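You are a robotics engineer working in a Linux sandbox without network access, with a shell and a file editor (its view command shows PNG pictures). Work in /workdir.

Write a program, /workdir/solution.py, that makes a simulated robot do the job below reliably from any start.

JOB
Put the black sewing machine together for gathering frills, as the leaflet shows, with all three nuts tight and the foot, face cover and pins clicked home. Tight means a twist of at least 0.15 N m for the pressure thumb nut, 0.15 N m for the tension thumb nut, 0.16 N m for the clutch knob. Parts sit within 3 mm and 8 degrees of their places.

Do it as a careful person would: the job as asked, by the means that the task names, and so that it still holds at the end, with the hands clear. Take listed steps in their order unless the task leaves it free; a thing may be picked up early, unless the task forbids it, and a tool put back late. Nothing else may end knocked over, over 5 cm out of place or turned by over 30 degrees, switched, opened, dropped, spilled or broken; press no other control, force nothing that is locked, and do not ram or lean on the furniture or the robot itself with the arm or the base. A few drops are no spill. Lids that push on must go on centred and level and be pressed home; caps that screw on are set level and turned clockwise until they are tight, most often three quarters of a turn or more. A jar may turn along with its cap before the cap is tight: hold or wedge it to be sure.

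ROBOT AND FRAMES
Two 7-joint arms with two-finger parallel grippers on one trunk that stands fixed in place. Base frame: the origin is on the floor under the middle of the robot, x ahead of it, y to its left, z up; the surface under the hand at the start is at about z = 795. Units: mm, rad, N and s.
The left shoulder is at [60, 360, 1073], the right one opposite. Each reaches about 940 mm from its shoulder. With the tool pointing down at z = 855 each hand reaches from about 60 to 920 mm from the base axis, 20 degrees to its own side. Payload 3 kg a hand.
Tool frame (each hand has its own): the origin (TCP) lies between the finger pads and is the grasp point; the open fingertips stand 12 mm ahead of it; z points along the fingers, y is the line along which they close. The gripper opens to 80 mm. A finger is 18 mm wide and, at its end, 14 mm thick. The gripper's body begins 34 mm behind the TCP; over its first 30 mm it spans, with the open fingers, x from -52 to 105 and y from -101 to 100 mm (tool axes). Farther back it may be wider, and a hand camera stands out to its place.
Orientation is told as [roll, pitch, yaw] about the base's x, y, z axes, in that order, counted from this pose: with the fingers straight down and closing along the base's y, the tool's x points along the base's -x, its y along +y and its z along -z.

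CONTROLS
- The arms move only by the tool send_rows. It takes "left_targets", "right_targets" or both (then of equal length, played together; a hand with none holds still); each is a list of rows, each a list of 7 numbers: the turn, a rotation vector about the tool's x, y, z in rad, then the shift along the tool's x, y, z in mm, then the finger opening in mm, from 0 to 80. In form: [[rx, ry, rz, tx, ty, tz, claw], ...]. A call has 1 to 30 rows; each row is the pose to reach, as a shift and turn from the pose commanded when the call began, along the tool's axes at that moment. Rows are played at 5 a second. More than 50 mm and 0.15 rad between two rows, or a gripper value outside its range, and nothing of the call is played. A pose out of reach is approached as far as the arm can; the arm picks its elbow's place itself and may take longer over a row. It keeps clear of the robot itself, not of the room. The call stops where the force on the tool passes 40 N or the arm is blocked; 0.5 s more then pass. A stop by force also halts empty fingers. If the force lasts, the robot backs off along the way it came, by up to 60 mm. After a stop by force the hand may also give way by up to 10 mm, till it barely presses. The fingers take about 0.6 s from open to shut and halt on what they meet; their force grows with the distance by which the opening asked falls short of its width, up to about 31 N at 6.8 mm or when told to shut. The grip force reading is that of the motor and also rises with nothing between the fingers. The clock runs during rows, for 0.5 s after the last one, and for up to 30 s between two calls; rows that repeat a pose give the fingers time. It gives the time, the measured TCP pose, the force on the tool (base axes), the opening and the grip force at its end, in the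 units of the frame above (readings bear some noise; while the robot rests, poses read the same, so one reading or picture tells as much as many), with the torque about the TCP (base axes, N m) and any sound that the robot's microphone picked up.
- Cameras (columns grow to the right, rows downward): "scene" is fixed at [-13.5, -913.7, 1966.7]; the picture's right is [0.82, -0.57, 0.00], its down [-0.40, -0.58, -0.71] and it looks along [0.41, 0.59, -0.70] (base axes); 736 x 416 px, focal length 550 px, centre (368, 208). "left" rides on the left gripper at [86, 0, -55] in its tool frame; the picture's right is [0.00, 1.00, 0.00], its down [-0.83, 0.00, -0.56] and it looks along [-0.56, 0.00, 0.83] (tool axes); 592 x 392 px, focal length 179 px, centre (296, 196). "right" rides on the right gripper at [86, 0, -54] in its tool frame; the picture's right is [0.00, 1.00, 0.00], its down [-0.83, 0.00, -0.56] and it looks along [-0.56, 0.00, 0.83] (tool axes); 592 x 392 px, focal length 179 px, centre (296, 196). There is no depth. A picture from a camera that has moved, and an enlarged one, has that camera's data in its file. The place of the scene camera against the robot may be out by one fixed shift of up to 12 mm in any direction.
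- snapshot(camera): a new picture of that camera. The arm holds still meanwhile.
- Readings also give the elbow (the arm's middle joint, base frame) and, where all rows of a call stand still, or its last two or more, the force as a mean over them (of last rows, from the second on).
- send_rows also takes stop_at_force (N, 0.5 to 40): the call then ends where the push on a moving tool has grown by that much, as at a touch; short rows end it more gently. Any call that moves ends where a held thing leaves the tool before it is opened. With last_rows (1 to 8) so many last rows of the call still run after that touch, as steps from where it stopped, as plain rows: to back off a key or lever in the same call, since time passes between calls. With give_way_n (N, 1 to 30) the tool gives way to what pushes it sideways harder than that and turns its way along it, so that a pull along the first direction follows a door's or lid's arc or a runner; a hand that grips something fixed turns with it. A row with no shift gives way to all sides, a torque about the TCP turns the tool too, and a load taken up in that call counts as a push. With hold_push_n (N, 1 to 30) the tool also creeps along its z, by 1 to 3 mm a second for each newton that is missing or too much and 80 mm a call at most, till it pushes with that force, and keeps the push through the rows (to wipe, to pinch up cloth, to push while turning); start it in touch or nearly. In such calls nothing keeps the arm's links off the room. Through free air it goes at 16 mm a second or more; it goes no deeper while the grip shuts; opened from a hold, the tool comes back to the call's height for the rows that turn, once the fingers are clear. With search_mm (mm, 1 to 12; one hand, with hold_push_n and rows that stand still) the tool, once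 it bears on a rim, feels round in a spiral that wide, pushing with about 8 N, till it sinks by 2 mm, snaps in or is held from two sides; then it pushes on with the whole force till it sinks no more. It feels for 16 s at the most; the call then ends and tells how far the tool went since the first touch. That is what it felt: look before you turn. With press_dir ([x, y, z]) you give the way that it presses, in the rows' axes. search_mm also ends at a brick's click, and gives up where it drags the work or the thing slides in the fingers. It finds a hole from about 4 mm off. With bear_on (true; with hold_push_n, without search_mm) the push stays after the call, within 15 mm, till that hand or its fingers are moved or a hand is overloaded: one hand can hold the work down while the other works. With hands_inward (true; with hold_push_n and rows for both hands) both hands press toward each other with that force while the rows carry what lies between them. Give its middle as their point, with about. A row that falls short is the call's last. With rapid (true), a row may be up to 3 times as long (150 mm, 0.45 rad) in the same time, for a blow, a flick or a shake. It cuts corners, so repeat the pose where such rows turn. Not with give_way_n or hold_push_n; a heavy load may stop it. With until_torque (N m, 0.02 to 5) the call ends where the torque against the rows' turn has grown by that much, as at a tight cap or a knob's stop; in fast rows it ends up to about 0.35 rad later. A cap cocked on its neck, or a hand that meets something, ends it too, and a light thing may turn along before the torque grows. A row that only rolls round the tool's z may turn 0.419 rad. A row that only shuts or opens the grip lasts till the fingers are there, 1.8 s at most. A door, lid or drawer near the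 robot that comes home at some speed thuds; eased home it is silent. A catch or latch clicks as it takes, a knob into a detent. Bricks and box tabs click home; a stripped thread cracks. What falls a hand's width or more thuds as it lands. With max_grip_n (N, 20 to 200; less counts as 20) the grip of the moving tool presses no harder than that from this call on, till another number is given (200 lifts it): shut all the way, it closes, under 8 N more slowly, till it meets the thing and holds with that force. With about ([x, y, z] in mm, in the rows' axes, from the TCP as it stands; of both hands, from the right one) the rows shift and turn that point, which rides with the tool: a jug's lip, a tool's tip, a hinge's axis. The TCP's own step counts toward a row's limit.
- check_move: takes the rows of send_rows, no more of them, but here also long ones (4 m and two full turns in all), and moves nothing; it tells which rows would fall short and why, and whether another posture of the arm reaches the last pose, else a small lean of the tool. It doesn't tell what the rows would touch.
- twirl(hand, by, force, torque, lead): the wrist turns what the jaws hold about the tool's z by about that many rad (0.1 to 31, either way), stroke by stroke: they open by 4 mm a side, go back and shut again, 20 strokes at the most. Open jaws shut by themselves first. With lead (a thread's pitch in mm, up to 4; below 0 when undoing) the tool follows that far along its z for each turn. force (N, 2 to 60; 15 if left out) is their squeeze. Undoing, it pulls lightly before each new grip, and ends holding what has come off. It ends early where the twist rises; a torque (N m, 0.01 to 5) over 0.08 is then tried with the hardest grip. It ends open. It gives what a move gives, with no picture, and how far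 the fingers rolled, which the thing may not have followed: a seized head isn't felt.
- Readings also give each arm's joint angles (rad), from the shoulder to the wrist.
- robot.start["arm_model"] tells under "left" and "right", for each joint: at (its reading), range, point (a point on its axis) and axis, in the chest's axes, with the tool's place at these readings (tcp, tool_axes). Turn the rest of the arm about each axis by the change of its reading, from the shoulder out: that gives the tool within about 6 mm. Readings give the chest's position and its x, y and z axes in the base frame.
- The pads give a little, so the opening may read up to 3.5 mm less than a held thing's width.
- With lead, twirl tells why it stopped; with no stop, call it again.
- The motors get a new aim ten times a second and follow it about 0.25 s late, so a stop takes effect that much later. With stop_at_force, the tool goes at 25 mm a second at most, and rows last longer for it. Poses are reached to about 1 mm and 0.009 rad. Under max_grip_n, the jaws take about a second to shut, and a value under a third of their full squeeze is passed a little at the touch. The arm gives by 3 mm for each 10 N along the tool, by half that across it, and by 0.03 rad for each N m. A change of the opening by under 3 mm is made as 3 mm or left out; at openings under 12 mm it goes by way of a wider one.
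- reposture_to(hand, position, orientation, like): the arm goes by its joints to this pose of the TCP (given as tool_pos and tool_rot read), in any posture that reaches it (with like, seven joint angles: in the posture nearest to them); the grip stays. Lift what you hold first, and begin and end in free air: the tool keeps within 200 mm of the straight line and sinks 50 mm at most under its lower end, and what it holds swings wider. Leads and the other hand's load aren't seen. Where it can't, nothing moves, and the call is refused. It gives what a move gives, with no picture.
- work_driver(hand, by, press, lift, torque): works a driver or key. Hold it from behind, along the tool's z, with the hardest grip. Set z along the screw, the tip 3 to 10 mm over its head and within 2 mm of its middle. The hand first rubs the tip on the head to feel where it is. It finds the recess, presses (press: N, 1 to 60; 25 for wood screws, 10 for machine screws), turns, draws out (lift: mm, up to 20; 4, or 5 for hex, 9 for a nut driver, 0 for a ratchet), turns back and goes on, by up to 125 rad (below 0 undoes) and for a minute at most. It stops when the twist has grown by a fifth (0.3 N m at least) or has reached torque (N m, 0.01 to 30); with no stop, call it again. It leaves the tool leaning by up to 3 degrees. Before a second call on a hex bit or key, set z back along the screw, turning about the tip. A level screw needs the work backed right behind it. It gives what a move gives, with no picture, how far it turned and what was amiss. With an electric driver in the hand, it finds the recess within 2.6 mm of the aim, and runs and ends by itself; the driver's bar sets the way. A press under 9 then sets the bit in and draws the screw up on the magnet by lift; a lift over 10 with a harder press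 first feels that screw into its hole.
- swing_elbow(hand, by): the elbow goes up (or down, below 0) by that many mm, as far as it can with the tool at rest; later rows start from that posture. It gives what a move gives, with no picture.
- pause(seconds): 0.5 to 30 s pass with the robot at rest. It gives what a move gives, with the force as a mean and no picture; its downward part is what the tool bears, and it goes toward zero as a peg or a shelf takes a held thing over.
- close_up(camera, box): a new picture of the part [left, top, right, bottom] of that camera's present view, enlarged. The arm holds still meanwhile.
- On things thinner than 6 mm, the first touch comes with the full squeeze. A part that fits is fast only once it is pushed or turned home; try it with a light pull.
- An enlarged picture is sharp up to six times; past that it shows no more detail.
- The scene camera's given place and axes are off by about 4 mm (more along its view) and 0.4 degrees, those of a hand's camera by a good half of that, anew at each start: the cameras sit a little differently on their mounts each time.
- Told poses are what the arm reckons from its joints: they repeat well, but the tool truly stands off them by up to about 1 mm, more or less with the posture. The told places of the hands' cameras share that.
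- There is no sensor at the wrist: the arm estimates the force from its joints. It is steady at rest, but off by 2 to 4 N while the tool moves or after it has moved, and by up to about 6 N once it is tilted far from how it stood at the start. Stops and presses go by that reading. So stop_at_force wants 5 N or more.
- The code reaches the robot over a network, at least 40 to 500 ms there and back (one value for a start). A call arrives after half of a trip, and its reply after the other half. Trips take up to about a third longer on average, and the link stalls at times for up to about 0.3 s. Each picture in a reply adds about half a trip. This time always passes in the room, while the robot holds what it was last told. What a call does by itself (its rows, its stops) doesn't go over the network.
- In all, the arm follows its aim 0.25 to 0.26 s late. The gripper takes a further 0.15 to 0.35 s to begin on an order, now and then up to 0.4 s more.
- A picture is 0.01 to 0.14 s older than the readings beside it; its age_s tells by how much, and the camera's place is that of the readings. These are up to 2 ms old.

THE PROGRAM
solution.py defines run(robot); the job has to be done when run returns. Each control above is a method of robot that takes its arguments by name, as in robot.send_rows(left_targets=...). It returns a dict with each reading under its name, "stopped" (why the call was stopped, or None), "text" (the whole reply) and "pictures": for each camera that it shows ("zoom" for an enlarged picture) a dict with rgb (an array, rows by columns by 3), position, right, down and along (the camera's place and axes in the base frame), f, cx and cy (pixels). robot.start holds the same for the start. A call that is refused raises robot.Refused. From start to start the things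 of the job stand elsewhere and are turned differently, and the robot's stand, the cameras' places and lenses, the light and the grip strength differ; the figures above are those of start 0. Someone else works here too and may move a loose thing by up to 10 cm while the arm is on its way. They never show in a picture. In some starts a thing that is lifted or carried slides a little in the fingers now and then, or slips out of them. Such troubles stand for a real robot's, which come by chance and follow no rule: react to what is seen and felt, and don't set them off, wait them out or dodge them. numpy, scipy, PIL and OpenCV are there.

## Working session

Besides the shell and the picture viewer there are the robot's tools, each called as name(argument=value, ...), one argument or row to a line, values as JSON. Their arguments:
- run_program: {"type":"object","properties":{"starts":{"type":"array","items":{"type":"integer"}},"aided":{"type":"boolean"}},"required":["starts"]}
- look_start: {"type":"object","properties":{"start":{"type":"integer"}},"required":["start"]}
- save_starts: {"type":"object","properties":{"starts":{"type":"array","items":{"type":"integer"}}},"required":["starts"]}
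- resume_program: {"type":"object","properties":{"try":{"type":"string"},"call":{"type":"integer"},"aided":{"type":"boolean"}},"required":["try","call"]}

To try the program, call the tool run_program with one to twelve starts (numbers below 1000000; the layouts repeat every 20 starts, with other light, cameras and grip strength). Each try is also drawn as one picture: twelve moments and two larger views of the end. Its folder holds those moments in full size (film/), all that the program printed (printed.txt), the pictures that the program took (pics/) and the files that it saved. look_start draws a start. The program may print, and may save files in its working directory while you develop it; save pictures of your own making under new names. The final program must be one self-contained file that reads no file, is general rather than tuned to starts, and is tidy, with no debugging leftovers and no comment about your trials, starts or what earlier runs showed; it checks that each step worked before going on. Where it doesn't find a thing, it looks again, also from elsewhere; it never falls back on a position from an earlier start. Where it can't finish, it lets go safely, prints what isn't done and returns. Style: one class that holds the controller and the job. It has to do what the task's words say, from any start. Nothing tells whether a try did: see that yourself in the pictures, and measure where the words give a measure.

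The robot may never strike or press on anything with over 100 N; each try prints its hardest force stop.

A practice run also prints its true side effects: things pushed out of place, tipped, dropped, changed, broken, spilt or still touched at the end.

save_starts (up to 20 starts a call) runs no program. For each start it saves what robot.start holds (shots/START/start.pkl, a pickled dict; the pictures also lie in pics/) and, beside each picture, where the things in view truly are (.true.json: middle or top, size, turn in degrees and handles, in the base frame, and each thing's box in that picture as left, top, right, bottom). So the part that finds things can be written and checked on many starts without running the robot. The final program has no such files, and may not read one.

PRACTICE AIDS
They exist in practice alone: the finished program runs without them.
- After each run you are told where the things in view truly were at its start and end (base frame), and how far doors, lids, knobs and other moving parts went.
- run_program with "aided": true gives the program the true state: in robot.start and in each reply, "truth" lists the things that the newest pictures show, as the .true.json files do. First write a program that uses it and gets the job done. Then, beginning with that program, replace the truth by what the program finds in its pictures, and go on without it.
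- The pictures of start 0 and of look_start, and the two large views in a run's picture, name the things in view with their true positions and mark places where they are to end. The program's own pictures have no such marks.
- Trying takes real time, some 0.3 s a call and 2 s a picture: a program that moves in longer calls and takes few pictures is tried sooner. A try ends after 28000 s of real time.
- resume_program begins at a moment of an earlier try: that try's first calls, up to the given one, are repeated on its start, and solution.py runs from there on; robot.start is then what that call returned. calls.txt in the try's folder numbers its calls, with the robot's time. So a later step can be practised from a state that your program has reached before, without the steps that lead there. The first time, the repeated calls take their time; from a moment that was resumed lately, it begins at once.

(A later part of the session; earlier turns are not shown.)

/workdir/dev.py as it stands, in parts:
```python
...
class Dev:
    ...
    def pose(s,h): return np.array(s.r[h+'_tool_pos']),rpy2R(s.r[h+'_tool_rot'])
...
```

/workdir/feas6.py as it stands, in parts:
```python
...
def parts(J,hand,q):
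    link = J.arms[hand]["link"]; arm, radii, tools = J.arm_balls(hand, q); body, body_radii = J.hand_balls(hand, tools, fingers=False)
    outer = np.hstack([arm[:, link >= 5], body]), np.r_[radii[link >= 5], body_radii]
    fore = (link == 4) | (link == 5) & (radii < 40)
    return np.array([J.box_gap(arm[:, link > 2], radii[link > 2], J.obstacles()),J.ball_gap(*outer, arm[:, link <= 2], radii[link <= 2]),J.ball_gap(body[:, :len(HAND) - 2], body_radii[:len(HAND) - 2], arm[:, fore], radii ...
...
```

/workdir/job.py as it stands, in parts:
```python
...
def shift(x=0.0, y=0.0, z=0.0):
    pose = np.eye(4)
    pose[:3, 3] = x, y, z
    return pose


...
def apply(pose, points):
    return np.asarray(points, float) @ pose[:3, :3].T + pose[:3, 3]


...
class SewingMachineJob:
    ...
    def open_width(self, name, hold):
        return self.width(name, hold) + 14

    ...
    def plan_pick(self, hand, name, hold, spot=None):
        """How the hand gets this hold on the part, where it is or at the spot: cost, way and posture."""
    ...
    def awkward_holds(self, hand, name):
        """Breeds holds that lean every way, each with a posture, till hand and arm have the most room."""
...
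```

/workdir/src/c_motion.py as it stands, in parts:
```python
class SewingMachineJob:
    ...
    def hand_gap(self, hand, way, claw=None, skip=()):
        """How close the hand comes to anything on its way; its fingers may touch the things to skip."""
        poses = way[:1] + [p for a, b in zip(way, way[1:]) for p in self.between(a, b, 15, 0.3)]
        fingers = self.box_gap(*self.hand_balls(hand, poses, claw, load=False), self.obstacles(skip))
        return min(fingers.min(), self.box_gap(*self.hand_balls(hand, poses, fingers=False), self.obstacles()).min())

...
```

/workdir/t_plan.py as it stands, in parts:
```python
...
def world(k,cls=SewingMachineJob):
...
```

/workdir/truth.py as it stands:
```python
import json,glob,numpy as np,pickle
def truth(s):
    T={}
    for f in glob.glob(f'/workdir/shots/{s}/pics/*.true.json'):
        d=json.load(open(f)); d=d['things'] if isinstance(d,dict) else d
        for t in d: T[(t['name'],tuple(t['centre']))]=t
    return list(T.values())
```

```bash
cd /workdir && cat > t_awk3.py <<'E'
from t_plan import *
k,name=int(sys.argv[1]),sys.argv[2]; J=world(k); pose=J.parts[name]['pose']
for rep in range(3):
  for hand in HANDS:
    t=time.time(); H=J.awkward_holds(hand,name); o=[]
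    for hold,q in zip(H,J.found[hand][-len(H):]):
        c=J.plan_pick(hand,name,hold)[0]; tool=pose@hold
        o.append(f"lean{np.degrees(np.arccos(-hold[2,2])):.0f} tip{apply(hold,12*Z)[2]:.1f} arm{J.gap(hand,q,False)[0]:.0f} hand{J.hand_gap(hand,[shift(z=80)@tool,tool],J.open_width(name,hold),[name,'room','tray']):.1f} c{c:.0f}")
    print(hand,' | '.join(o),f'{time.time()-t:.0f}s',flush=True)
E
(python t_awk3.py 3 bobbin > o1.txt 2>&1 & python t_awk3.py 19 'reel 2' > o2.txt 2>&1; wait); cat o1.txt o2.txt
```

```text
left lean22 tip7.3 arm4 hand1.4 c16 | lean22 tip7.4 arm4 hand1.5 c15 | lean22 tip7.3 arm4 hand1.5 c14 | lean22 tip7.4 arm4 hand1.4 c16 4s
right  3s
left lean22 tip7.4 arm4 hand1.5 c12 | lean22 tip7.4 arm4 hand1.4 c15 | lean22 tip7.3 arm4 hand1.3 c16 | lean22 tip7.4 arm5 hand1.4 c11 4s
right  3s
left lean22 tip7.3 arm4 hand1.5 c16 | lean22 tip7.4 arm4 hand1.4 c14 | lean22 tip7.4 arm5 hand1.3 c16 | lean22 tip7.3 arm4 hand1.3 c16 4s
right  3s
left lean68 tip29.7 arm9 hand3.0 cinf | lean68 tip29.8 arm9 hand3.1 cinf | lean69 tip30.0 arm9 hand3.0 cinf | lean69 tip29.8 arm9 hand2.8 cinf 3s
right lean63 tip30.0 arm5 hand1.6 cinf | lean64 tip29.9 arm5 hand1.7 cinf | lean64 tip29.8 arm5 hand1.5 cinf | lean63 tip29.7 arm4 hand1.7 cinf 3s
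left lean69 tip30.0 arm9 hand3.1 cinf | lean69 tip30.0 arm9 hand2.8 cinf | lean69 tip29.9 arm8 hand3.0 cinf | lean69 tip30.0 arm8 hand2.9 cinf 3s
right lean63 tip29.0 arm4 hand1.6 c19 | lean62 tip28.6 arm4 hand1.3 c19 | lean63 tip28.9 arm5 hand1.7 c18 | lean63 tip28.5 arm5 hand1.2 cinf 4s
left lean69 tip30.0 arm8 hand2.7 cinf | lean68 tip29.5 arm8 hand3.0 cinf | lean68 tip29.6 arm8 hand2.9 cinf | lean69 tip30.0 arm8 hand2.8 cinf 3s
right lean62 tip28.1 arm4 hand1.3 c19 | lean63 tip27.9 arm4 hand1.1 cinf | lean62 tip27.9 arm4 hand1.2 cinf | lean62 tip27.7 arm3 hand1.3 c20 4s
```

```bash
cd /workdir; ls; wc -l src/*.py; cat build.sh; cat solution.py
```

```text
D017.pkl
M.pkl
P0.pkl
Q0.pkl
__pycache__
ba.py
build.sh
collect.py
dev.py
devjob.py
ed.py
fake.py
feas.py
feas2.py
feas3.py
feas4.py
feas5.py
feas6.py
geo.py
harness.py
iss.sh
job.py
last.sh
lay.py
lg.py
lg2.py
mech.py
mosaic.py
o1.txt
o2.txt
pics
pics.py
resume.txt
runs
shots
solution.py
src
src_020
src_021
start0
t_awk.py
t_awk2.py
t_awk3.py
t_cal.py
t_cal2.py
t_det.py
t_h.py
t_hold.py
t_kin.py
t_lea.py
t_ly.py
t_p2.py
t_p3.py
t_p4.py
t_p5.py
t_p6.py
t_p7.py
t_p8.py
t_par.py
t_plan.py
t_r.py
t_ref.py
t_refu.py
t_route.py
t_rz.py
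t_seat.py
t_self.py
t_slip.py
tr.sh
truth.py
v
v1.py
v2.py
v3.py
v4.py
v5.py
v6.py
v7.py
v8.py
v9.py
vv.py
  134 src/a_head.py
   39 src/b_const.py
   73 src/b_kinds.py
   37 src/b_steps.py
  441 src/c_motion.py
  183 src/d_eyes.py
  175 src/e_parts.py
  179 src/f_plan.py
  249 src/g_hands.py
   89 src/h_job.py
 1599 total
cat src/[a-z]_*.py > job.py
import sys; sys.path.append('/workdir')
from devjob import *
import traceback
def run(robot):
    J=begin(Dev,robot,0); rng=np.random.default_rng(int(robot.start['right_tool_pos'][0]*10+robot.start['left_tool_pos'][1]*100))
    J.find_machine(); J.calibrate(); J.find_leaflet(); J.survey(); spots={}
    for name in ['pin 1','foot','long_spring','reel 1','pressure_nut','bobbin','short_spring','tension_nut','pin 2','reel 2','case','knob','disc 1','felt 1','plate']:
        J.doing=name
        for _ in range(3):
            try:
                if name not in J.parts: J.search(name)
                cost,hand,hold=J.givers(name)[0]; J.pick(hand,name,hold)
                S=J.free_spots(name); best=(np.inf,)
                for spot in [S[k] for k in rng.permutation(len(S))[:6]]:
                    h=rng.uniform(90,200); t=rng.uniform(25,70)
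                    ways=[[shift(*spot[:3,3])@shift(z=h)@turn(Z,a)@turn(Y,t)@DOWN] for a in range(0,360,45)]
                    best=J.choose(hand,ways,need=15)
                    if best[0]<6: break
                J.travel(hand,best[2]); P=J.carried(hand); J.let_go(hand,None); J.grip(hand,60); J.robot.pause(seconds=2)
                spots[name]=P; J.say('dropped',name,J.M(P),round(t))
                J.parts[name]=dict(kind=NAMES[name],pose=shift(*P[:2,3],J.machine[2,3]+TABLE),score=1)
                break
            except Exception as e: J.say('!!',name,repr(e))
    J.doing='over'
    for hand,x,y in SURVEY+SECOND_SURVEY:
        point=apply(J.machine,(x,y,TABLE)); toward=unit(np.r_[J.arms[hand]['point'][0,:2]-point[:2],0])
        if x<0 and J.face(hand,point,[430*Z+toward*d for d in (0,50,100,150)]):
            v=J.shoot(hand,point,430)
            for t in J.robot.truth or []:
                p=np.array(t['centre'],float)
                if np.abs(project(v,p)-(296,196)).max()<190 and max(t['size'])<70: J.doing=t['name']; J.shoot(hand,p,170)
            J.doing='over'
    pickle.dump(state(J),open('map.pkl','wb'))
```

```bash
cd /workdir; cat src/a_head.py src/b_const.py src/b_kinds.py src/b_steps.py
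```

```text
"""Sets up the black sewing machine for gathering frills, in the order of the leaflet.

Units are mm, rad and N. A pose is a 4 x 4 matrix. The machine's frame has its origin in the
middle of the bed's top, x to the back, y toward the needle end and z up.
"""
from contextlib import contextmanager

import cv2
import numpy as np
from scipy import ndimage
from scipy.optimize import least_squares, linear_sum_assignment
from scipy.spatial.transform import Rotation

X, Y, Z = np.eye(3)
HANDS = ("left", "right")
DOWN = np.diag([-1.0, 1.0, -1.0, 1.0])


def other(hand):
    return HANDS[hand == "left"]


def cheapest(option):
    return option[0]


def ranked(options):
    """The options that are possible, the cheapest first."""
    return sorted((option for option in options if np.isfinite(option[0])), key=cheapest)


def unit(v):
    v = np.asarray(v, float)
    return v / np.linalg.norm(v, axis=-1, keepdims=True)


def shift(x=0.0, y=0.0, z=0.0):
    pose = np.eye(4)
    pose[:3, 3] = x, y, z
    return pose


def turn(axis, degrees):
    return twist([*(unit(axis) * np.radians(degrees)), 0, 0, 0])


def twist(six):
    """The pose with this rotation vector and shift."""
    pose = shift(*six[3:6])
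    pose[:3, :3] = Rotation.from_rotvec(np.array(six[:3], float)).as_matrix()
    return pose


def untwist(pose):
    return np.r_[Rotation.from_matrix(pose[:3, :3]).as_rotvec(), pose[:3, 3]]


def roll_pitch_yaw(pose):
    yaw = np.arctan2(pose[1, 0], pose[0, 0])
    rest = turn(Z, -np.degrees(yaw)) @ pose
    return [float(np.arctan2(-rest[1, 2], rest[1, 1])), float(np.arctan2(-rest[2, 0], rest[0, 0])), float(yaw)]


def inv(pose):
    return np.linalg.inv(pose)


def apply(pose, points):
    return np.asarray(points, float) @ pose[:3, :3].T + pose[:3, 3]


def box(x, y, z, frame=np.eye(4)):
    """An obstacle with these spans in the given frame, as its pose and half sizes."""
    spans = np.array([x, y, z], float)
    return frame @ shift(*spans.mean(1)), np.ptp(spans, axis=1) / 2


def camera_pose(picture):
    pose = shift(*picture["position"])
    pose[:3, :3] = Rotation.from_matrix(np.c_[picture["right"], picture["down"], picture["along"]]).as_matrix()
    return pose


def project(view, points):
    local = apply(inv(view["pose"]), points)
    return view["centre"] + view["f"] * local[..., :2] / np.maximum(local[..., 2:], 1)


def sample(view, points, image=None):
    """What the view shows at these points (rows, columns, 3); not a number outside its picture."""
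    pixels = project(view, points).astype(np.float32)
    return cv2.remap(view["rgb"] if image is None else image, pixels, None, cv2.INTER_LINEAR,
                     borderValue=(np.nan,) * 3)


def plane(frame, half, step):
    """A grid of points (x, y, 3) on the frame's xy plane, so far to either side of its origin."""
    x, y = np.meshgrid(*(np.arange(-round(h / step), round(h / step) + 1) * step for h in half), indexing="ij")
    return apply(frame, np.dstack([x, y, 0 * x]))


def vivid(rgb):
    """Colours on a scale that lifts the shadows and counts hue more than brightness."""
    root = np.sqrt(rgb)
    return 2 * root - root.mean(-1, keepdims=True)


def yellowness(rgb):
    return rgb[..., :2].min(-1) - rgb[..., 2]


def rim(radius, z, count=None):
    """Points on a level circle, each with the direction across it."""
    angle = np.linspace(0, 2 * np.pi, count or int(np.clip(3 * radius, 10, 40)), endpoint=False)
    across = np.c_[np.cos(angle), np.sin(angle), 0 * angle]
    return np.c_[radius * across + z * Z, across]


def outline(corners, z, spacing):
    """Points on a level chain of edges, each with the direction across it."""
    corners, points = np.c_[corners, np.full(len(corners), z)], []
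    for a, b in zip(corners, corners[1:]):
        count = max(2, round(np.linalg.norm(b - a) / spacing))
        points += [[*(a + (b - a) * (k + 0.5) / count), *np.cross(unit(b - a), Z)] for k in range(count)]
    return np.array(points)


def oblong(x, y, z, spacing):
    return outline([(-x, -y), (x, -y), (x, y), (-x, y), (-x, -y)], z, spacing)


def grasp(tip, lean=0):
    """The tool's pose in a part's frame, with the fingertips so high and the hand leaning to -x."""
    return shift(0, 0, tip) @ turn(Y, -lean) @ DOWN @ shift(0, 0, -12)


# The hand as balls (x, y, z, radius) in the tool's frame; FINGER's y counts from the pad's face.
HAND = np.array([(0, y, z, 19) for y in np.linspace(-83, 83, 9) for z in (-52, -70, -86)]
                + [(-40, y, z, 14) for y in (-7, 7) for z in (-54, -70)]
                + [(x, y, z, 15) for x, z in ((93.4, -63.9), (86.6, -68.1)) for y in (-14, 0, 14)]
                + [(55, 0, -85, 13), (0, -92, -105, 17),
                   (0, -65, -120, 13), (0, 70, -130, 25), (0, 0, -135, 46), (0, 0, -170, 46)], float)
FINGER = np.array([(x, 7.3, z, 7.3) for x in (-3, 3) for z in (4.7, -2)]
                  + [(0, 14, -14, 9), (0, 18, -27, 10)], float)

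# Obstacles in the machine's frame, as spans of x, y and z.
TABLE, TABLE_FRONT, TABLE_LEFT = -60.3, -262, 640
MACHINE = [((-102, 102), (-193, 193), (TABLE, -5)), ((-90, 90), (-181, 181), (-5, 0)),
           ((-23, 23), (50, 98), (68, 197)), ((-10, 15), (70, 84), (10, 70)),
           ((-31, -23), (58, 86), (104, 132)), ((-65, -23), (68, 77), (113, 122)),
           ((-13, 13), (61, 87), (190, 204)), ((-5, 5), (69, 79), (190, 238)),
           ((-33, 33), (-165, 60), (122, 183)), ((-16, 16), (-100, 0), (183, 196)),
           ((-40, 40), (-180, -85), (0, 130)), ((-57, -30), (-140, -115), (60, 140)),
           ((-17, 17), (-186, -160), (130, 164)), ((-8, 8), (-233, -160), (139, 155))]
ROOM = [((TABLE_FRONT, 470), (-2000, 662), (-200, TABLE)), ((462, 700), (-2000, 2000), (-800, 2000)),
        ((-2000, 700), (660, 900), (-800, 2000)), ((335, 440), (410, 585), (TABLE, 170)),
        ((180, 470), (-2000, -780), (TABLE, 130))]
# The robot's own platform, mast and head, in the base frame.
STAND = [((-210, 180), (-470, 470), (600, 740)), ((-195, -120), (-38, 38), (740, 1600)),
         ((-215, -15), (-90, 90), (1430, 1650))]

# The gilt diamonds along the bed's front and back edges.
BED_HEIGHT = 800.0
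DIAMONDS = np.array([(x, 161.0 - 16.13 * k, 0.0) for x in (-71.5, 71.5) for k in range(15)])

PARK = np.array([0, -0.9, 0, 2.2, 0, 1.8, 0])
USUAL = np.array([0, 0, 0, 2.1, 0, 1.0, -0.8])
# Where each camera stands for the survey of the table, in the machine's frame; then spare places.
SURVEY = [("right", -140, -160), ("right", -60, -450), ("right", 170, -200), ("left", -140, 90), ("left", -110, 400),
          ("left", 170, 390), ("left", 190, 90)]
SECOND_SURVEY = [("left", -210, 260), ("left", 30, 520), ("left", 290, 250), ("left", 270, -40), ("right", -210, -40),
                 ("right", -200, -340), ("right", 30, -290), ("right", -170, -560), ("right", 30, -580)]
LEAFLET_SLOPE = turn(Y, 29)

# The kinds of parts, each in a frame under its middle (the foot's is under its shank, toes to -x).
# size: half length, half width, height. edges: what shows from above, the plainest first.
# face: where its colour shows. period: the turn after which it looks the same, 0 if it is round.
KINDS = dict(
    case=dict(tip=2, size=(15.3, 15.3, 11), edges=[rim(14.9, 11), rim(11.4, 11)], face=rim(13.2, 11), colour="black"),
    bobbin=dict(tip=2, size=(10, 10, 11.5), edges=[rim(9.9, 11.3), rim(3.2, 11.3)], face=rim(6.5, 11.3), colour="steel"),
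    plate=dict(tip=5.5, size=(33.5, 31.5, 14), edges=[oblong(33, 31, 3.5, 7), oblong(15, 3.4, 14, 7)],
               face=oblong(26, 24, 3.5, 10), colour="steel", period=180),
    foot=dict(tip=16, size=(24, 9, 32), face=np.vstack([oblong(2.5, 4.5, 32, 4), oblong(0.5, 6, 3, 4) - np.r_[12 * X, 0, 0, 0]]),
              edges=[outline([(-6, 8.7), (-23.6, 8.7), (-23.6, 3.2), (-15.8, 3.2), (-15.8, -3.2), (-23.6, -3.2),
                              (-23.6, -8.7), (-6, -8.7)], 3, 2.5), oblong(5.2, 7.1, 32, 2.5)],
              colour="steel", period=360),
    cover=dict(tip=8, size=(61, 22, 23), face=oblong(53, 16, 5.5, 12), colour="steel", period=180,
               edges=[oblong(60.8, 22, 5.5, 9), *(rim(3.2, 5.5, 6) + np.r_[x * X, 0, 0, 0] for x in (-45, 45))]),
    disc=dict(tip=0.5, size=(13, 13, 4), edges=[rim(13.2, 3), rim(4, 4)], face=rim(8.5, 4), colour="steel", tray=True),
    short_spring=dict(tip=2, size=(8, 8, 12), edges=[rim(8.2, 11), rim(6.1, 11)], face=rim(7.2, 11.5), colour="brass"),
    tension_nut=dict(tip=2, size=(13, 13, 13), edges=[rim(12.7, 13), rim(4.3, 13)], face=rim(8.5, 13), colour="brass"),
    long_spring=dict(tip=5, size=(6.7, 6.7, 19), edges=[rim(6.8, 18.3), rim(5.2, 18.3)], face=rim(6, 18.7), colour="steel"),
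    pressure_nut=dict(tip=3, size=(12, 12, 16), edges=[rim(11.8, 16), rim(4.2, 16)], face=rim(8, 16), colour="steel"),
    wheel=dict(tip=18.5, size=(65, 65, 27), edges=[rim(55.6, 23.4), rim(61.6, 23.4), rim(17, 27, 14), rim(8.5, 26.3, 14)],
               face=rim(58.6, 23.4), colour="steel"),
    washer=dict(tip=0.5, size=(15.5, 15.5, 4), edges=[rim(15.3, 4), rim(4.9, 4)], face=rim(10, 4), colour="brass", tray=True),
    knob=dict(tip=2, size=(22.3, 22.3, 17), edges=[rim(20.5, 14.2)], face=np.vstack([rim(17, 14), rim(2, 17)]), colour="steel"),
    pin=dict(tip=46, size=(3, 3, 60), edges=[rim(2.6, 60)], face=rim(1, 60), colour="steel", tray=True),
    felt=dict(tip=0.5, size=(14.3, 14.3, 4), edges=[rim(14.3, 4), rim(3.8, 4)], face=rim(9, 4), colour="red", tray=True),
    reel=dict(tip=24, size=(16, 16, 42), edges=[rim(16, 42), rim(3.9, 41)], face=rim(11, 42), colour="steel"))
TRAY_HEIGHT, TRAY_FLOOR = 16.2, 10
LOOSE = [kind for kind in KINDS if kind != "pin"]
NAMES = {kind + number: kind for kind in KINDS
         for number in ((" 1", " 2") if kind in ("disc", "pin", "felt", "reel") else ("",))}


def rolled(kind):
    """A round part on its side, with its axis along x."""
    r, _, height = KINDS[kind]["size"]
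    sides = [outline([(-height / 2, y), (height / 2, y)], r, height / 10) for y in (-r, r)]
    arc = np.linspace(0.1, np.pi - 0.1, int(r / 2) + 2)
    ends = np.array([(x, r * np.cos(a), r + r * np.sin(a), *X) for x in (-height / 2, height / 2) for a in arc])
    return dict(of=kind, axis=r, tip=r - 3, size=(height / 2, r, 2 * r), edges=[*sides, ends], period=180,
                face=oblong(0.35 * height, 0.3 * r, 1.9 * r, height / 5), colour=KINDS[kind]["colour"],
                upright=shift(-height / 2) @ turn(Y, 90 if kind == "pin" else 72) @ shift(-r))


def fallen_foot(side):
    """The foot on one of its sides, or with 0 on its back, with its shank along x."""
    half, top = (5.2, 15) if side else (7.1, 12)
    shank = outline([(-16, -half), (12, -half), (12, half), (-16, half)], top, 2.5)
    sole = outline([(-20, 7 * side), (-20, -19 * side)], 16.9, 2.5) if side else outline([(-20, -8.7), (-20, 8.7)], 26, 2.5)
    toes = outline([(-17, -7 * side), (-17, -19 * side)], 16.9, 2.5) if side else outline([(-17, -8.7), (-17, 8.7)], 12, 2.5)
    return dict(of="foot", tip=4, size=(20, 24, 17.5) if side else (20, 9, 32), edges=[shank, sole, toes], period=360,
                face=oblong(9, 2, top, 4), colour="steel",
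                upright=shift(-20) @ turn(Y, 76) @ shift(-8.5) @ turn(Z, 90 * side))


# Toppled parts. of: their kind. upright: the frame that must be set level for them to drop back on their base.
KINDS.update({"lying " + kind: rolled(kind) for kind in
              ("bobbin", "short_spring", "tension_nut", "long_spring", "pressure_nut", "pin", "reel")})
KINDS.update({f"lying foot {side}": fallen_foot(side) for side in (-1, 0, 1)})


def placed(kind, pose):
    """An entry of the map."""
    return dict(kind=kind, pose=pose, score=1)


def upright(part):
    return KINDS[part["kind"]].get("upright", np.eye(4))


def toppled(name):
    """The kinds that a part can be once it has fallen over."""
    return [kind for kind, model in KINDS.items() if model.get("of") == NAMES[name]]

# The leaflet's steps. seat: the part's pose in the machine, which it enters along its own -z.
# rolls: how it may be turned there. grasps, width: how it is held. meets: how far before its seat
# it comes to the hole or stud. ends: how far before its seat it is let go, pressed or screwed.
FRONT, LEFT, RIGHT = turn(Y, -90), turn(X, -90) @ turn(Z, 90), turn(X, 90) @ turn(Z, 90)
ALL_ROUND = range(0, 360, 30)
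TENSION_STUD, PRESSURE_STUD, SHAFT = shift(0, 72.3, 117.7) @ FRONT, shift(0, 74, 0), shift(0, 0, 147.2) @ RIGHT
SOCKETS = shift(0, -17, 0), shift(0, -83.5, 0)
STEPS = {
    "case": dict(seat=shift(0, 138, -19.8), rolls=(-135,), grasps=[grasp(7, 20)], width=30, meets=7, play=4.5),
    "bobbin": dict(seat=shift(0, 138, -18.3), rolls=(-100, -90), grasps=[grasp(8, 15)], width=19, meets=9.5, play=6),
    "plate": dict(seat=shift(0, 137.8, -4.3), rolls=(-90,), grasps=[grasp(7.5, 15)], width=7, meets=4.3, play=1.3),
    "foot": dict(seat=shift(1.2, 78.3, 2.8), rolls=(0,), width=13.5, meets=10, ends=5, play=1.5, click=True,
                 grasps=[shift(-12, 0, 22) @ turn(Y, -lean) @ DOWN for lean in (60, 58)]),
    "cover": dict(seat=shift(0, 93, 133) @ LEFT, rolls=(0, 180), width=17.5, meets=8, play=6, click=True,
                  grasps=[turn(Z, angle) @ grasp(8) for angle in range(0, 180, 30)]),
    "disc 1": dict(seat=TENSION_STUD @ shift(z=30.5), grasps=[grasp(-0.5)], width=25.5, meets=34),
    "disc 2": dict(seat=TENSION_STUD @ shift(z=34.5), grasps=[grasp(-0.5)], width=25.5, meets=30),
    "short_spring": dict(seat=TENSION_STUD @ shift(z=38.5), grasps=[grasp(2)], width=15.5, meets=26),
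    "tension_nut": dict(seat=TENSION_STUD @ shift(z=50.5), grasps=[grasp(3)], width=25.7, meets=14, ends=6.5, screw=True),
    "long_spring": dict(seat=PRESSURE_STUD @ shift(z=203), grasps=[grasp(6)], width=13, meets=34),
    "pressure_nut": dict(seat=PRESSURE_STUD @ shift(z=222), grasps=[grasp(4)], width=23.5, meets=15, ends=7, screw=True),
    "wheel": dict(seat=SHAFT @ shift(z=185), grasps=[grasp(18.5)], width=33, meets=28),
    "washer": dict(seat=SHAFT @ shift(z=213), grasps=[grasp(0.5)], width=30.5, meets=19),
    "knob": dict(seat=SHAFT @ shift(z=217), grasps=[grasp(3)], width=41.5, meets=15, ends=8.4, screw=True),
    "pin 1": dict(seat=SOCKETS[0] @ shift(z=183), grasps=[grasp(46)], width=5.2, meets=12, play=9, click=True),
    "pin 2": dict(seat=SOCKETS[1] @ shift(z=183), grasps=[grasp(46)], width=5.2, meets=12, play=9, click=True),
    "felt 1": dict(seat=SOCKETS[0] @ shift(z=195), grasps=[grasp(-0.5)], width=28, meets=48, ends=13, drop=True),
    "felt 2": dict(seat=SOCKETS[1] @ shift(z=195), grasps=[grasp(-0.5)], width=28, meets=48, ends=13, drop=True),
    "reel 1": dict(seat=SOCKETS[0] @ shift(z=199), grasps=[grasp(24)], width=30.5, meets=44),
    "reel 2": dict(seat=SOCKETS[1] @ shift(z=199), grasps=[grasp(24)], width=30.5, meets=44)}
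HOVER = 80
# Where the foot can be stood on the bed to be taken anew from the front.
BED_SPOTS = [shift(-76, 172, 0) @ turn(Z, -10), shift(-78, -35, 0), shift(-74, 0, 0) @ turn(Z, 15),
             shift(-76, -20, 0) @ turn(Z, -15), shift(-76, 160, 0) @ turn(Z, -25), shift(-70, 120, 0), shift(-70, 40, 0)]
# Where no part is put down: before the needle and under the hand wheel.
WORKING_ROOM = [((-200, -100), (50, 105), (TABLE, 0)), ((-70, 70), (-240, -190), (TABLE, 0))]
```

```bash
cd /workdir; cat src/c_motion.py
```

```text
class SewingMachineJob:
    """The controller of both arms, their eyes, and the job."""

    def __init__(self, robot):
        self.robot = robot
        self.now = robot.start
        self.random = np.random.default_rng(0)
        self.arms = {hand: self.read_arm(hand) for hand in HANDS}
        self.claw = {hand: 80.0 for hand in HANDS}
        self.load = {hand: np.zeros((0, 4)) for hand in HANDS}
        self.mount = {hand: np.eye(4) for hand in HANDS}
        self.bias = {hand: np.zeros(7) for hand in HANDS}
        self.lens = {hand: inv(self.tool(hand)) @ camera_pose(self.now["pictures"][hand]) for hand in HANDS}
        self.doubt = {hand: 0 for hand in HANDS}
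        self.machine = None
        self.fixed = dict(stand=[box(*spans) for spans in STAND])
        self.parts = {}
        self.tray = None
        self.last_seen = {}
        self.held = {}
        self.done = []
        self.heard = ""
        self.aim = {}
        self.trail = {hand: [] for hand in HANDS}
        self.found = {hand: [PARK] for hand in HANDS}
        self.barred = {hand: np.zeros((0, 7)) for hand in HANDS}
        self.mishaps = {hand: [] for hand in HANDS}
        self.exits = {hand: [] for hand in HANDS}
        self.pinch = {}
        self.shunned = []
        self.refuted = []
        self.taken = set()

    # ---------------------------------------------------------------- kinematics

    def read_arm(self, hand):
        """The arm's joints, and balls that cover its links, in the posture of the start."""
        model, chest = self.now["arm_model"][hand], np.array(self.now["chest position"])
        point, axis = model["point"] + chest, unit(model["axis"])
        tool = shift(*(model["tcp"] + chest))
        tool[:3, :3] = Rotation.from_matrix(np.array(model["tool_axes"]).T).as_matrix()
        shoulder, upper, elbow, wrist = point[0], point[2], point[3], point[4]
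        forearm = axis[4] * np.sign(axis[4] @ (wrist - elbow))
        inner = axis[5] * (1 if hand == "right" else -1)
        balls = [(0, shoulder - Z * d, 70) for d in (90, 170, 250)]
        balls += [(2, shoulder + axis[1] * d, 62) for d in (-60, 60)]
        balls += [(2, shoulder + (upper - shoulder) * k, 60) for k in (0.3, 0.55, 0.8)]
        balls += [(3, elbow + axis[3] * d, 60) for d in (-55, 0, 55)]
        balls += [(4, wrist - forearm * d, 58) for d in (350, 280, 215)]
        balls += [(5, wrist - forearm * d + inner * 70, 36) for d in (160, 110, 60)]
        balls += [(5, wrist + inner * d, 50) for d in (0, 40, 75)]
        balls += [(6, apply(tool, (0, 0, z)), 47) for z in (-205, -240)]
        cross = np.array([np.cross(np.eye(3), a) for a in axis])
        link, middle, radius = map(np.array, zip(*balls))
        return dict(at=np.array(model["at"]), limits=np.array(model["range"]).T, point=point, axis=axis,
                    cross=cross, tool=tool, link=link, middle=middle, radius=radius)

    def links(self, hand, q):
        """For each of the postures q, how its eight links stand against the start."""
        arm = self.arms[hand]
        angle = (np.atleast_2d(q) - arm["at"])[..., None, None]
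        rot = np.eye(3) + np.sin(angle) * arm["cross"] + (1 - np.cos(angle)) * (arm["cross"] @ arm["cross"])
        links = np.tile(np.eye(4), (len(rot), 8, 1, 1))
        links[:, 1:, :3, :3] = rot
        links[:, 1:, :3, 3] = arm["point"] - (rot @ arm["point"][..., None])[..., 0]
        for i in range(2, 8):
            links[:, i] = links[:, i - 1] @ links[:, i]
        return links

    def solve(self, hand, pose, seeds, rounds=40):
        """Postures near the seeds that put the tool at the pose, and which of them truly do."""
        arm, q = self.arms[hand], np.array(seeds, float, ndmin=2)
        low, high = arm["limits"]
        for k in range(rounds):
            links = self.links(hand, q)
            tool = links[:, 7] @ arm["tool"]
            axis = (links[:, :7, :3, :3] @ arm["axis"][..., None])[..., 0]
            point = (links[:, :7, :3, :3] @ arm["point"][..., None])[..., 0] + links[:, :7, :3, 3]
            miss = np.c_[(pose[..., :3, 3] - tool[:, :3, 3]) / 300,
                         Rotation.from_matrix(pose[..., :3, :3] @ tool[:, :3, :3].mT).as_rotvec()]
            jacobian = np.concatenate([np.cross(axis, tool[:, None, :3, 3] - point) / 300, axis], 2).mT
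            inverse = jacobian.mT @ np.linalg.inv(jacobian @ jacobian.mT + 1e-3 * np.eye(6))
            step = (inverse @ miss[..., None])[..., 0]
            if k < rounds - 4:
                inward = 0.5 * (np.maximum(0, low + 0.45 - q) - np.maximum(0, q - high + 0.45))
                step += inward - (inverse @ jacobian @ inward[..., None])[..., 0]
            q = np.clip(q + step / np.maximum(1, np.abs(step).max(1, keepdims=True) / 0.5), low, high)
        return q, np.abs(miss).max(1) < 0.004

    def joints(self, hand):
        return np.array(self.now[hand + "_joint angles"])

    def screws(self, hand):
        """For each joint, the twist that the hand gets from a turn of it in the present posture."""
        arm, links = self.arms[hand], self.links(hand, self.joints(hand))[0, :7]
        axis = (links[:, :3, :3] @ arm["axis"][..., None])[..., 0]
        point = (links[:, :3, :3] @ arm["point"][..., None])[..., 0] + links[:, :3, 3]
        return np.c_[axis, np.cross(point, axis)]

    def slant(self, hand):
        """What turns a pose that the arm tells into the true one."""
        return twist(self.bias[hand] @ self.screws(hand))

    def told(self, hand):
        pose = shift(*self.now[hand + "_tool_pos"])
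        pose[:3, :3] = Rotation.from_euler("xyz", self.now[hand + "_tool_rot"]).as_matrix()
        return pose @ DOWN

    def tool(self, hand):
        return self.slant(hand) @ self.told(hand)

    # ---------------------------------------------------------------- keeping clear

    def obstacles(self, skip=()):
        boxes = [b for name, boxes in self.fixed.items() if name not in skip for b in boxes]
        return boxes + [self.part_box(part) for name, part in self.parts.items() if name not in skip]

    @contextmanager
    def supposing(self, **changes):
        """For a while, parts stand elsewhere in the map, or with None are gone from it."""
        parts = self.parts
        self.parts = {name: part for name, part in {**parts, **changes}.items() if part}
        try:
            yield
        finally:
            self.parts = parts

    @staticmethod
    def part_box(part):
        x, y, z = KINDS[part["kind"]]["size"]
        return box((-x, 8 if part["kind"] == "foot" else x), (-y, y), (0, z), part["pose"])

    @staticmethod
    def box_gap(middles, radii, boxes):
        """The least gap between balls (posture, ball, 3) and boxes, for each posture."""
        gap = np.full(len(middles), np.inf)
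        for pose, half in boxes:
            out = np.abs((middles - pose[:3, 3]) @ pose[:3, :3]) - half
            apart = np.sqrt((np.maximum(out, 0) ** 2).sum(2)) + np.minimum(out.max(2), 0)
            gap = np.minimum(gap, (apart - radii).min(1))
        return gap

    @staticmethod
    def ball_gap(middles, radii, others, other_radii):
        apart = np.linalg.norm(middles[:, :, None] - others[:, None], axis=3)
        return (apart - radii[:, None] - other_radii).min((1, 2))

    def hand_balls(self, hand, tools, claw=None, fingers=True, load=True):
        """Middles (pose, ball, 3) and radii of the hand and its load at these tool poses."""
        finger = FINGER + (0, (self.claw[hand] if claw is None else claw) / 2, 0, 0)
        balls = np.vstack([HAND] + [finger, finger * (1, -1, 1, 1)] * fingers + [self.load[hand]] * (fingers and load))
        tools = np.reshape(tools, (-1, 4, 4))
        return balls[:, :3] @ tools[:, :3, :3].mT + tools[:, None, :3, 3], balls[:, 3]

    def arm_balls(self, hand, q):
        arm, links = self.arms[hand], self.links(hand, q)
        moved = links[:, arm["link"]]
        middles = (moved[..., :3, :3] @ arm["middle"][..., None])[..., 0] + moved[..., :3, 3]
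        return middles, arm["radius"], links[:, 7] @ arm["tool"]

    def gap(self, hand, q, with_hand=True):
        """How far the arm is from the room, the other arm and itself, for each posture."""
        link = self.arms[hand]["link"]
        arm, radii, tools = self.arm_balls(hand, q)
        body, body_radii = self.hand_balls(hand, tools, fingers=with_hand)
        far, far_radii, far_tool = self.arm_balls(other(hand), self.joints(other(hand)) if with_hand else PARK)
        far_body, far_body_radii = self.hand_balls(other(hand), far_tool)
        far = np.hstack([far, far_body[:, ::3]])
        far_radii = np.r_[far_radii + 25 * (link > 0), far_body_radii[::3] + 40]
        outer = np.hstack([arm[:, link >= 5], body]), np.r_[radii[link >= 5], body_radii]
        fore = (link == 4) | (link == 5) & (radii < 40)
        gaps = [self.box_gap(arm[:, link > 2], radii[link > 2], self.obstacles()),
                self.ball_gap(*outer, arm[:, link <= 2], radii[link <= 2] + 30),
                self.ball_gap(body[:, :len(HAND) - 2], body_radii[:len(HAND) - 2], arm[:, fore], radii[fore]),
                self.ball_gap(np.hstack([arm, body[:, ::3]]), np.r_[radii, body_radii[::3]], far, far_radii),
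                self.box_gap(body, body_radii, self.obstacles() if with_hand else self.fixed["stand"])]
        barred = (np.abs(np.atleast_2d(q)[:, None] - self.barred[hand]).max(2) < 0.2).any(1)
        return np.where(barred, -1, np.min(gaps, axis=0))

    def inland(self, hand, q):
        """How far the tool is inside the table's front and left edges, for each posture."""
        x, y, _ = (inv(self.machine) @ self.links(hand, q)[:, 7] @ self.arms[hand]["tool"])[:, :3, 3].T
        return np.minimum(x - TABLE_FRONT, TABLE_LEFT - y)

    def hand_gap(self, hand, way, claw=None, skip=()):
        """How close the hand comes to anything on its way; its fingers may touch the things to skip."""
        poses = way[:1] + [p for a, b in zip(way, way[1:]) for p in self.between(a, b, 15, 0.3)]
        fingers = self.box_gap(*self.hand_balls(hand, poses, claw, load=False), self.obstacles(skip))
        return min(fingers.min(), self.box_gap(*self.hand_balls(hand, poses, fingers=False), self.obstacles()).min())

    # ---------------------------------------------------------------- planning

    def seeds(self, count):
        return USUAL + self.random.uniform(-1, 1, (count, 7)) * (1.8, 1.2, 1.8, 0.7, 2.4, 1.2, 2.6)

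    def posture(self, hand, poses, wide=False):
        """The best posture at the first pose from which the arm can run through the others, and its cost."""
        low, high = self.arms[hand]["limits"]
        start, found = self.joints(hand), np.array(self.found[hand])
        tools = self.links(hand, found)[:, 7] @ self.arms[hand]["tool"]
        alike = np.linalg.norm((tools - poses[0]) * (100, 100, 100, 1), axis=(1, 2)).argsort()[:4]
        seeds = [start, found[alike], self.seeds(32)] + [self.random.uniform(low, high, (300, 7))] * wide
        first, good = self.solve(hand, poses[0], np.vstack(seeds))
        first = q = first[good]
        gap, room = np.full(len(q), np.inf), np.full(len(q), np.inf)
        for pose in [poses[0]] + [p for a, b in zip(poses, poses[1:]) for p in self.between(a, b, 60, 0.5)]:
            if len(q):
                q, good = self.solve(hand, pose, q, 7)
                gap = np.minimum(gap, np.where(good, self.gap(hand, q, with_hand=False), -np.inf))
                room = np.minimum(room, np.minimum(q - low, high - q).min(1))
        cost = (0.25 * np.linalg.norm((first - start) * (1, 1, 1, 1, 0.7, 0.7, 0.4), axis=1)
                + 0.3 * np.linalg.norm((first - USUAL) * (0.8, 1, 0.8, 0, 0.8, 0, 0.2), axis=1)
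                + np.maximum(0, 60 - gap) / 15 + np.maximum(0, 14 - gap) + 8 * np.maximum(0, 0.3 - room)
                + 3 * (first[:, 5] < 0.15))
        cost[(gap < 0) | (room < 0.05)] = np.inf
        if not np.isfinite(cost).any():
            return None, np.inf
        self.found[hand] = self.found[hand][-600:] + [first[cost.argmin()]]
        return first[cost.argmin()], cost.min()

    def slack(self, hand, poses):
        """By how much the stretched arm is longer than it needs to be, for each pose of the tool."""
        x, y, z, _ = (inv(poses) @ np.r_[self.arms[hand]["point"][0], 1]).T
        return 716 - np.hypot(np.hypot(x, y) - 88, z + 210)

    def choose(self, hand, ways, claw=None, skip=(), need=1.2):
        """Of several ways (lists of tool poses) the best one that is clear, as cost, way and first posture."""
        gaps = np.array([self.hand_gap(hand, way, claw, skip) if self.slack(hand, way).min() > 0 else -np.inf for way in ways])
        best = np.inf, None, None
        for wide in (False, True):
            for k in np.argsort(-gaps)[:40]:
                misses = [untwist(inv(pose) @ ways[k][1 % len(ways[k])]) for pose in self.mishaps[hand]]
                tight = max(0, 20 - gaps[k]) / 6 + 4 * sum(np.abs(miss / (0.4, 0.4, 0.4, 60, 60, 110)).max() < 1 for miss in misses)
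                if gaps[k] >= need and tight + 1.2 < best[0]:
                    q, cost = self.posture(hand, ways[k], wide)
                    if cost + tight < best[0]:
                        best = cost + tight, ways[k], q
            if best[0] < 6:
                break
        return best

    @staticmethod
    def between(a, b, step, angle):
        """Poses on the straight way from a to b, b included."""
        way = untwist(inv(a) @ b)
        count = int(max(1, np.ceil(np.linalg.norm(way[3:]) / step), np.ceil(np.linalg.norm(way[:3]) / angle)))
        return [a @ twist(way * k / count) for k in range(1, count + 1)]

    def route(self, hand, goal, over_table):
        """Postures that lead to the goal with straight runs of the joints clear of everything."""
        def gap(q):
            return np.minimum(self.gap(hand, q), self.inland(hand, q) - 10) if over_table else self.gap(hand, q)

        start = self.joints(hand)
        ends = gap([start, goal])

        def free(a, b):
            q = np.linspace(a, b, int(np.abs(b - a).max() / 0.04) + 2)
            need = [end - 3 + 50 * np.maximum(0, np.abs(q - at).max(1) - 0.1) for end, at in zip(ends, (start, goal))]
            need = np.minimum(20, np.min(need, axis=0))
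            return all((gap(q[k::4]) >= need[k::4]).all() for k in (2, 0, 1, 3) if len(q) > k)

        def raised(q):
            tool = self.links(hand, q)[0, 7] @ self.arms[hand]["tool"]
            lifted, good = self.solve(hand, shift(z=max(0, 1130 - tool[2, 3])) @ tool, q, 15)
            return lifted[0] if good[0] else q

        def shortest(path):
            if len(path) < 3:
                return path
            far = next(k for k in range(len(path) - 1, 0, -1) if k == 1 or free(path[0], path[k]))
            return path[:1] + shortest(path[far:])

        if free(start, goal):
            return [start, goal]
        trees = [[[start]], [[goal]]]
        low, high = self.arms[hand]["limits"] + np.array([[0.1], [-0.1]])
        aims = [raised(start), raised(goal), raised((start + goal) / 2), PARK]
        first = aims + self.trail[hand][::-1] + aims
        for k in range(300 if over_table else 900):
            spread = min(1.2, 0.15 + k / 200)
            aim = first[k] if k < len(first) else np.clip(aims[k % 4] + self.random.normal(0, spread, 7), low, high)
            if gap(aim)[0] < 20:
                continue
            joined = []
            for tree in trees:
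                near = sorted(tree, key=lambda path: np.linalg.norm(path[-1] - aim))[:2]
                path = next((path for path in near if free(path[-1], aim)), None)
                if path:
                    tree.append(path + [aim])
                    joined.append(tree[-1])
            if len(joined) == 2:
                return shortest(joined[0] + joined[1][-2::-1])
        return None

    # ---------------------------------------------------------------- moving

    def call(self, control, hand, **arguments):
        self.aim.pop(hand, None)
        if control != "send_rows":
            arguments["hand"] = hand
        self.now = getattr(self.robot, control)(**arguments)
        self.heard += str(self.now.get("heard", ""))
        if hand in self.held and self.now[hand + "_opening"] < self.pinch[hand] - 3.5:
            self.let_go(hand, None)
            self.grip(hand, self.pinch[hand] + 5)
            raise RuntimeError("it slipped out of the fingers")
        return self.now

    def plain(self, hand, a, b):
        """Whether reposture_to will run the joints straight from a to b."""
        tools = self.links(hand, np.linspace(a, b, 9))[:, 7] @ self.arms[hand]["tool"]
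        places = tools[:, :3, 3]
        upright = (tools[:, :3, :3] @ tools[0, 2, :3])[:, 2].min() > np.cos(np.radians(16))
        return (np.linalg.norm(places - np.linspace(places[0], places[-1], 9), axis=1).max() < 120
                and places[:, 2].min() > places[[0, -1], 2].min() - 30 and np.abs(b - a)[:6].max() < 1.6
                and (upright or not len(self.load[hand])))

    def travel(self, hand, goal):
        """Takes the arm to the posture through free air, with the other arm out of the way."""
        self.withdraw(hand)
        if goal is not PARK:
            self.park(other(hand))
        for _ in range(4):
            path = hand in self.held and self.route(hand, goal, True) or self.route(hand, goal, False)
            if path is None:
                return False
            self.trail[hand] = [] if goal is PARK else (self.trail[hand] + path)[-12:]
            if all(self.run_joints(hand, a, b, b is goal) for a, b in zip(path, path[1:])):
                return True
        return False

    def run_joints(self, hand, a, b, last):
        """Runs the joints straight from a to b, piece by piece; tells whether the arm followed."""
        longest = np.inf
        while (rest := np.abs(b - a).max()) > 1e-6:
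            share = next(k for k in min(1, longest / rest) * 0.85 ** np.arange(40) if self.plain(hand, a, a + (b - a) * k))
            q = a + (b - a) * share
            pose = self.links(hand, q)[0, 7] @ self.arms[hand]["tool"]
            try:
                self.call("reposture_to", hand, position=pose[:3, 3].tolist(),
                          orientation=roll_pitch_yaw(pose @ DOWN), like=q.tolist())
            except self.robot.Refused:
                if share * rest > 0.4:
                    longest = 0.7 * share * rest
                    continue
                if not self.may_go(hand, pose, min(10, self.gap(hand, [a, q]).min() - 5)):
                    self.bar(hand, q)
                    return False
                self.move(hand, self.slant(hand) @ pose, 15)
            a = q
            if self.now["stopped"]:
                self.bar(hand, a)
                raise RuntimeError(f"the {hand} arm was stopped on its way")
            self.aim[hand] = pose
            if np.abs(self.joints(hand) - a).max() > 0.5 and not (last and np.abs(b - a).max() <= 1e-6):
                self.bar(hand, a)
                return False
        return True

    def bar(self, hand, q):
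        """Keeps later plans away from a posture that the arm did not take as asked."""
        if np.abs(q - PARK).max() > 0.25:
            self.barred[hand] = np.vstack([self.barred[hand][-7:], q])

    def mishap(self, hand, what):
        """Ends the present attempt, and lets later plans prefer other poses of this hand."""
        self.mishaps[hand] = self.mishaps[hand][-5:] + [self.tool(hand)]
        self.bar(hand, (self.trail[hand] or [PARK])[-1])
        raise RuntimeError(f"the {hand} hand {what}")

    def withdraw(self, hand):
        """Backs the hand out of a tight place by the way that it came in, without turning it."""
        while self.exits[hand]:
            place = self.exits[hand].pop()[:3, 3]
            if not any(self.slide(hand, place - self.tool(hand)[:3, 3], step, stop_at_force=25) for step in (8, 3)):
                raise RuntimeError(f"the {hand} hand is caught")

    def may_go(self, hand, pose, need=10):
        """Whether the tool can go straight to the pose and keep so far from everything."""
        q = self.joints(hand)
        for between in self.between(self.tool(hand), pose, 25, 0.3):
            q, good = self.solve(hand, between, q, 8)
            if not good[0] or self.gap(hand, q)[0] < need or self.slack(hand, between) < 0:
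                return False
        return True

    def park(self, hand):
        if np.abs(self.joints(hand) - PARK).max() > 0.3 and not self.travel(hand, PARK):
            raise RuntimeError(f"the {hand} arm has no free way back")

    def play(self, hand, rows, **options):
        """Sends rows (turn and shift) and keeps track of the pose that the arm is told to hold."""
        here = self.aim.get(hand, self.told(hand))
        targets = [[*map(float, row), self.claw[hand]] for row in rows]
        stopped = self.call("send_rows", hand, **{hand + "_targets": targets}, **options)["stopped"]
        way = np.array(rows[-1], float)
        if "out of reach" in self.now["text"] and np.linalg.norm((here @ twist(way) - self.told(hand))[:3, 3]) > 4:
            self.mishap(hand, "fell short")
        if stopped and "row's line" in stopped and way[3:].any():
            way *= (inv(here) @ self.told(hand))[:3, 3] @ way[3:] / (way[3:] @ way[3:])
        elif stopped or "hold_push_n" in options:
            return not stopped
        self.aim[hand] = here @ twist(way)
        return not stopped

    def move(self, hand, pose, step=30, **options):
        """Moves the tool straight to the pose; tells whether it got there without a stop."""
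        here = self.aim.get(hand, self.told(hand))
        rows = [untwist(inv(here) @ p) for p in self.between(here, inv(self.slant(hand)) @ pose, step, 0.12)]
        return self.play(hand, rows[:30], **options) and (len(rows) <= 30 or self.move(hand, pose, step, **options))

    def slide(self, hand, vector, step=30, **options):
        """Shifts the tool by the vector, in rows of so many mm; tells whether it got there without a stop."""
        return self.move(hand, shift(*vector) @ self.slant(hand) @ self.aim.get(hand, self.told(hand)), step, **options)

    def reach(self, hand, pose, step=30, **options):
        """Moves the tool to the pose and takes out what it then misses by."""
        if not self.move(hand, pose, step, **options):
            self.mishap(hand, "met something")
        miss = untwist(inv(self.tool(hand)) @ pose)
        size = np.linalg.norm(miss * (50, 50, 50, 1, 1, 1))
        if size > 5:
            self.mishap(hand, "fell short")
        if size > 0.25:
            self.play(hand, [miss])

    def press(self, hand, way, force, rows=10, **options):
        """Presses along the way with this force for so many rows."""
        way = self.tool(hand)[:3, :3].T @ way
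        self.play(hand, np.zeros((rows, 6)), hold_push_n=force, press_dir=way.tolist(), **options)

    def grip(self, hand, claw):
        """Sets the opening of the fingers, which may first have to come off the table; gives what it then is."""
        self.claw[hand] = float(claw)
        if not self.play(hand, np.zeros((2, 6))):
            self.slide(hand, -self.tool(hand)[:3, 2])
            self.play(hand, np.zeros((2, 6)))
        return self.now[hand + "_opening"]
```

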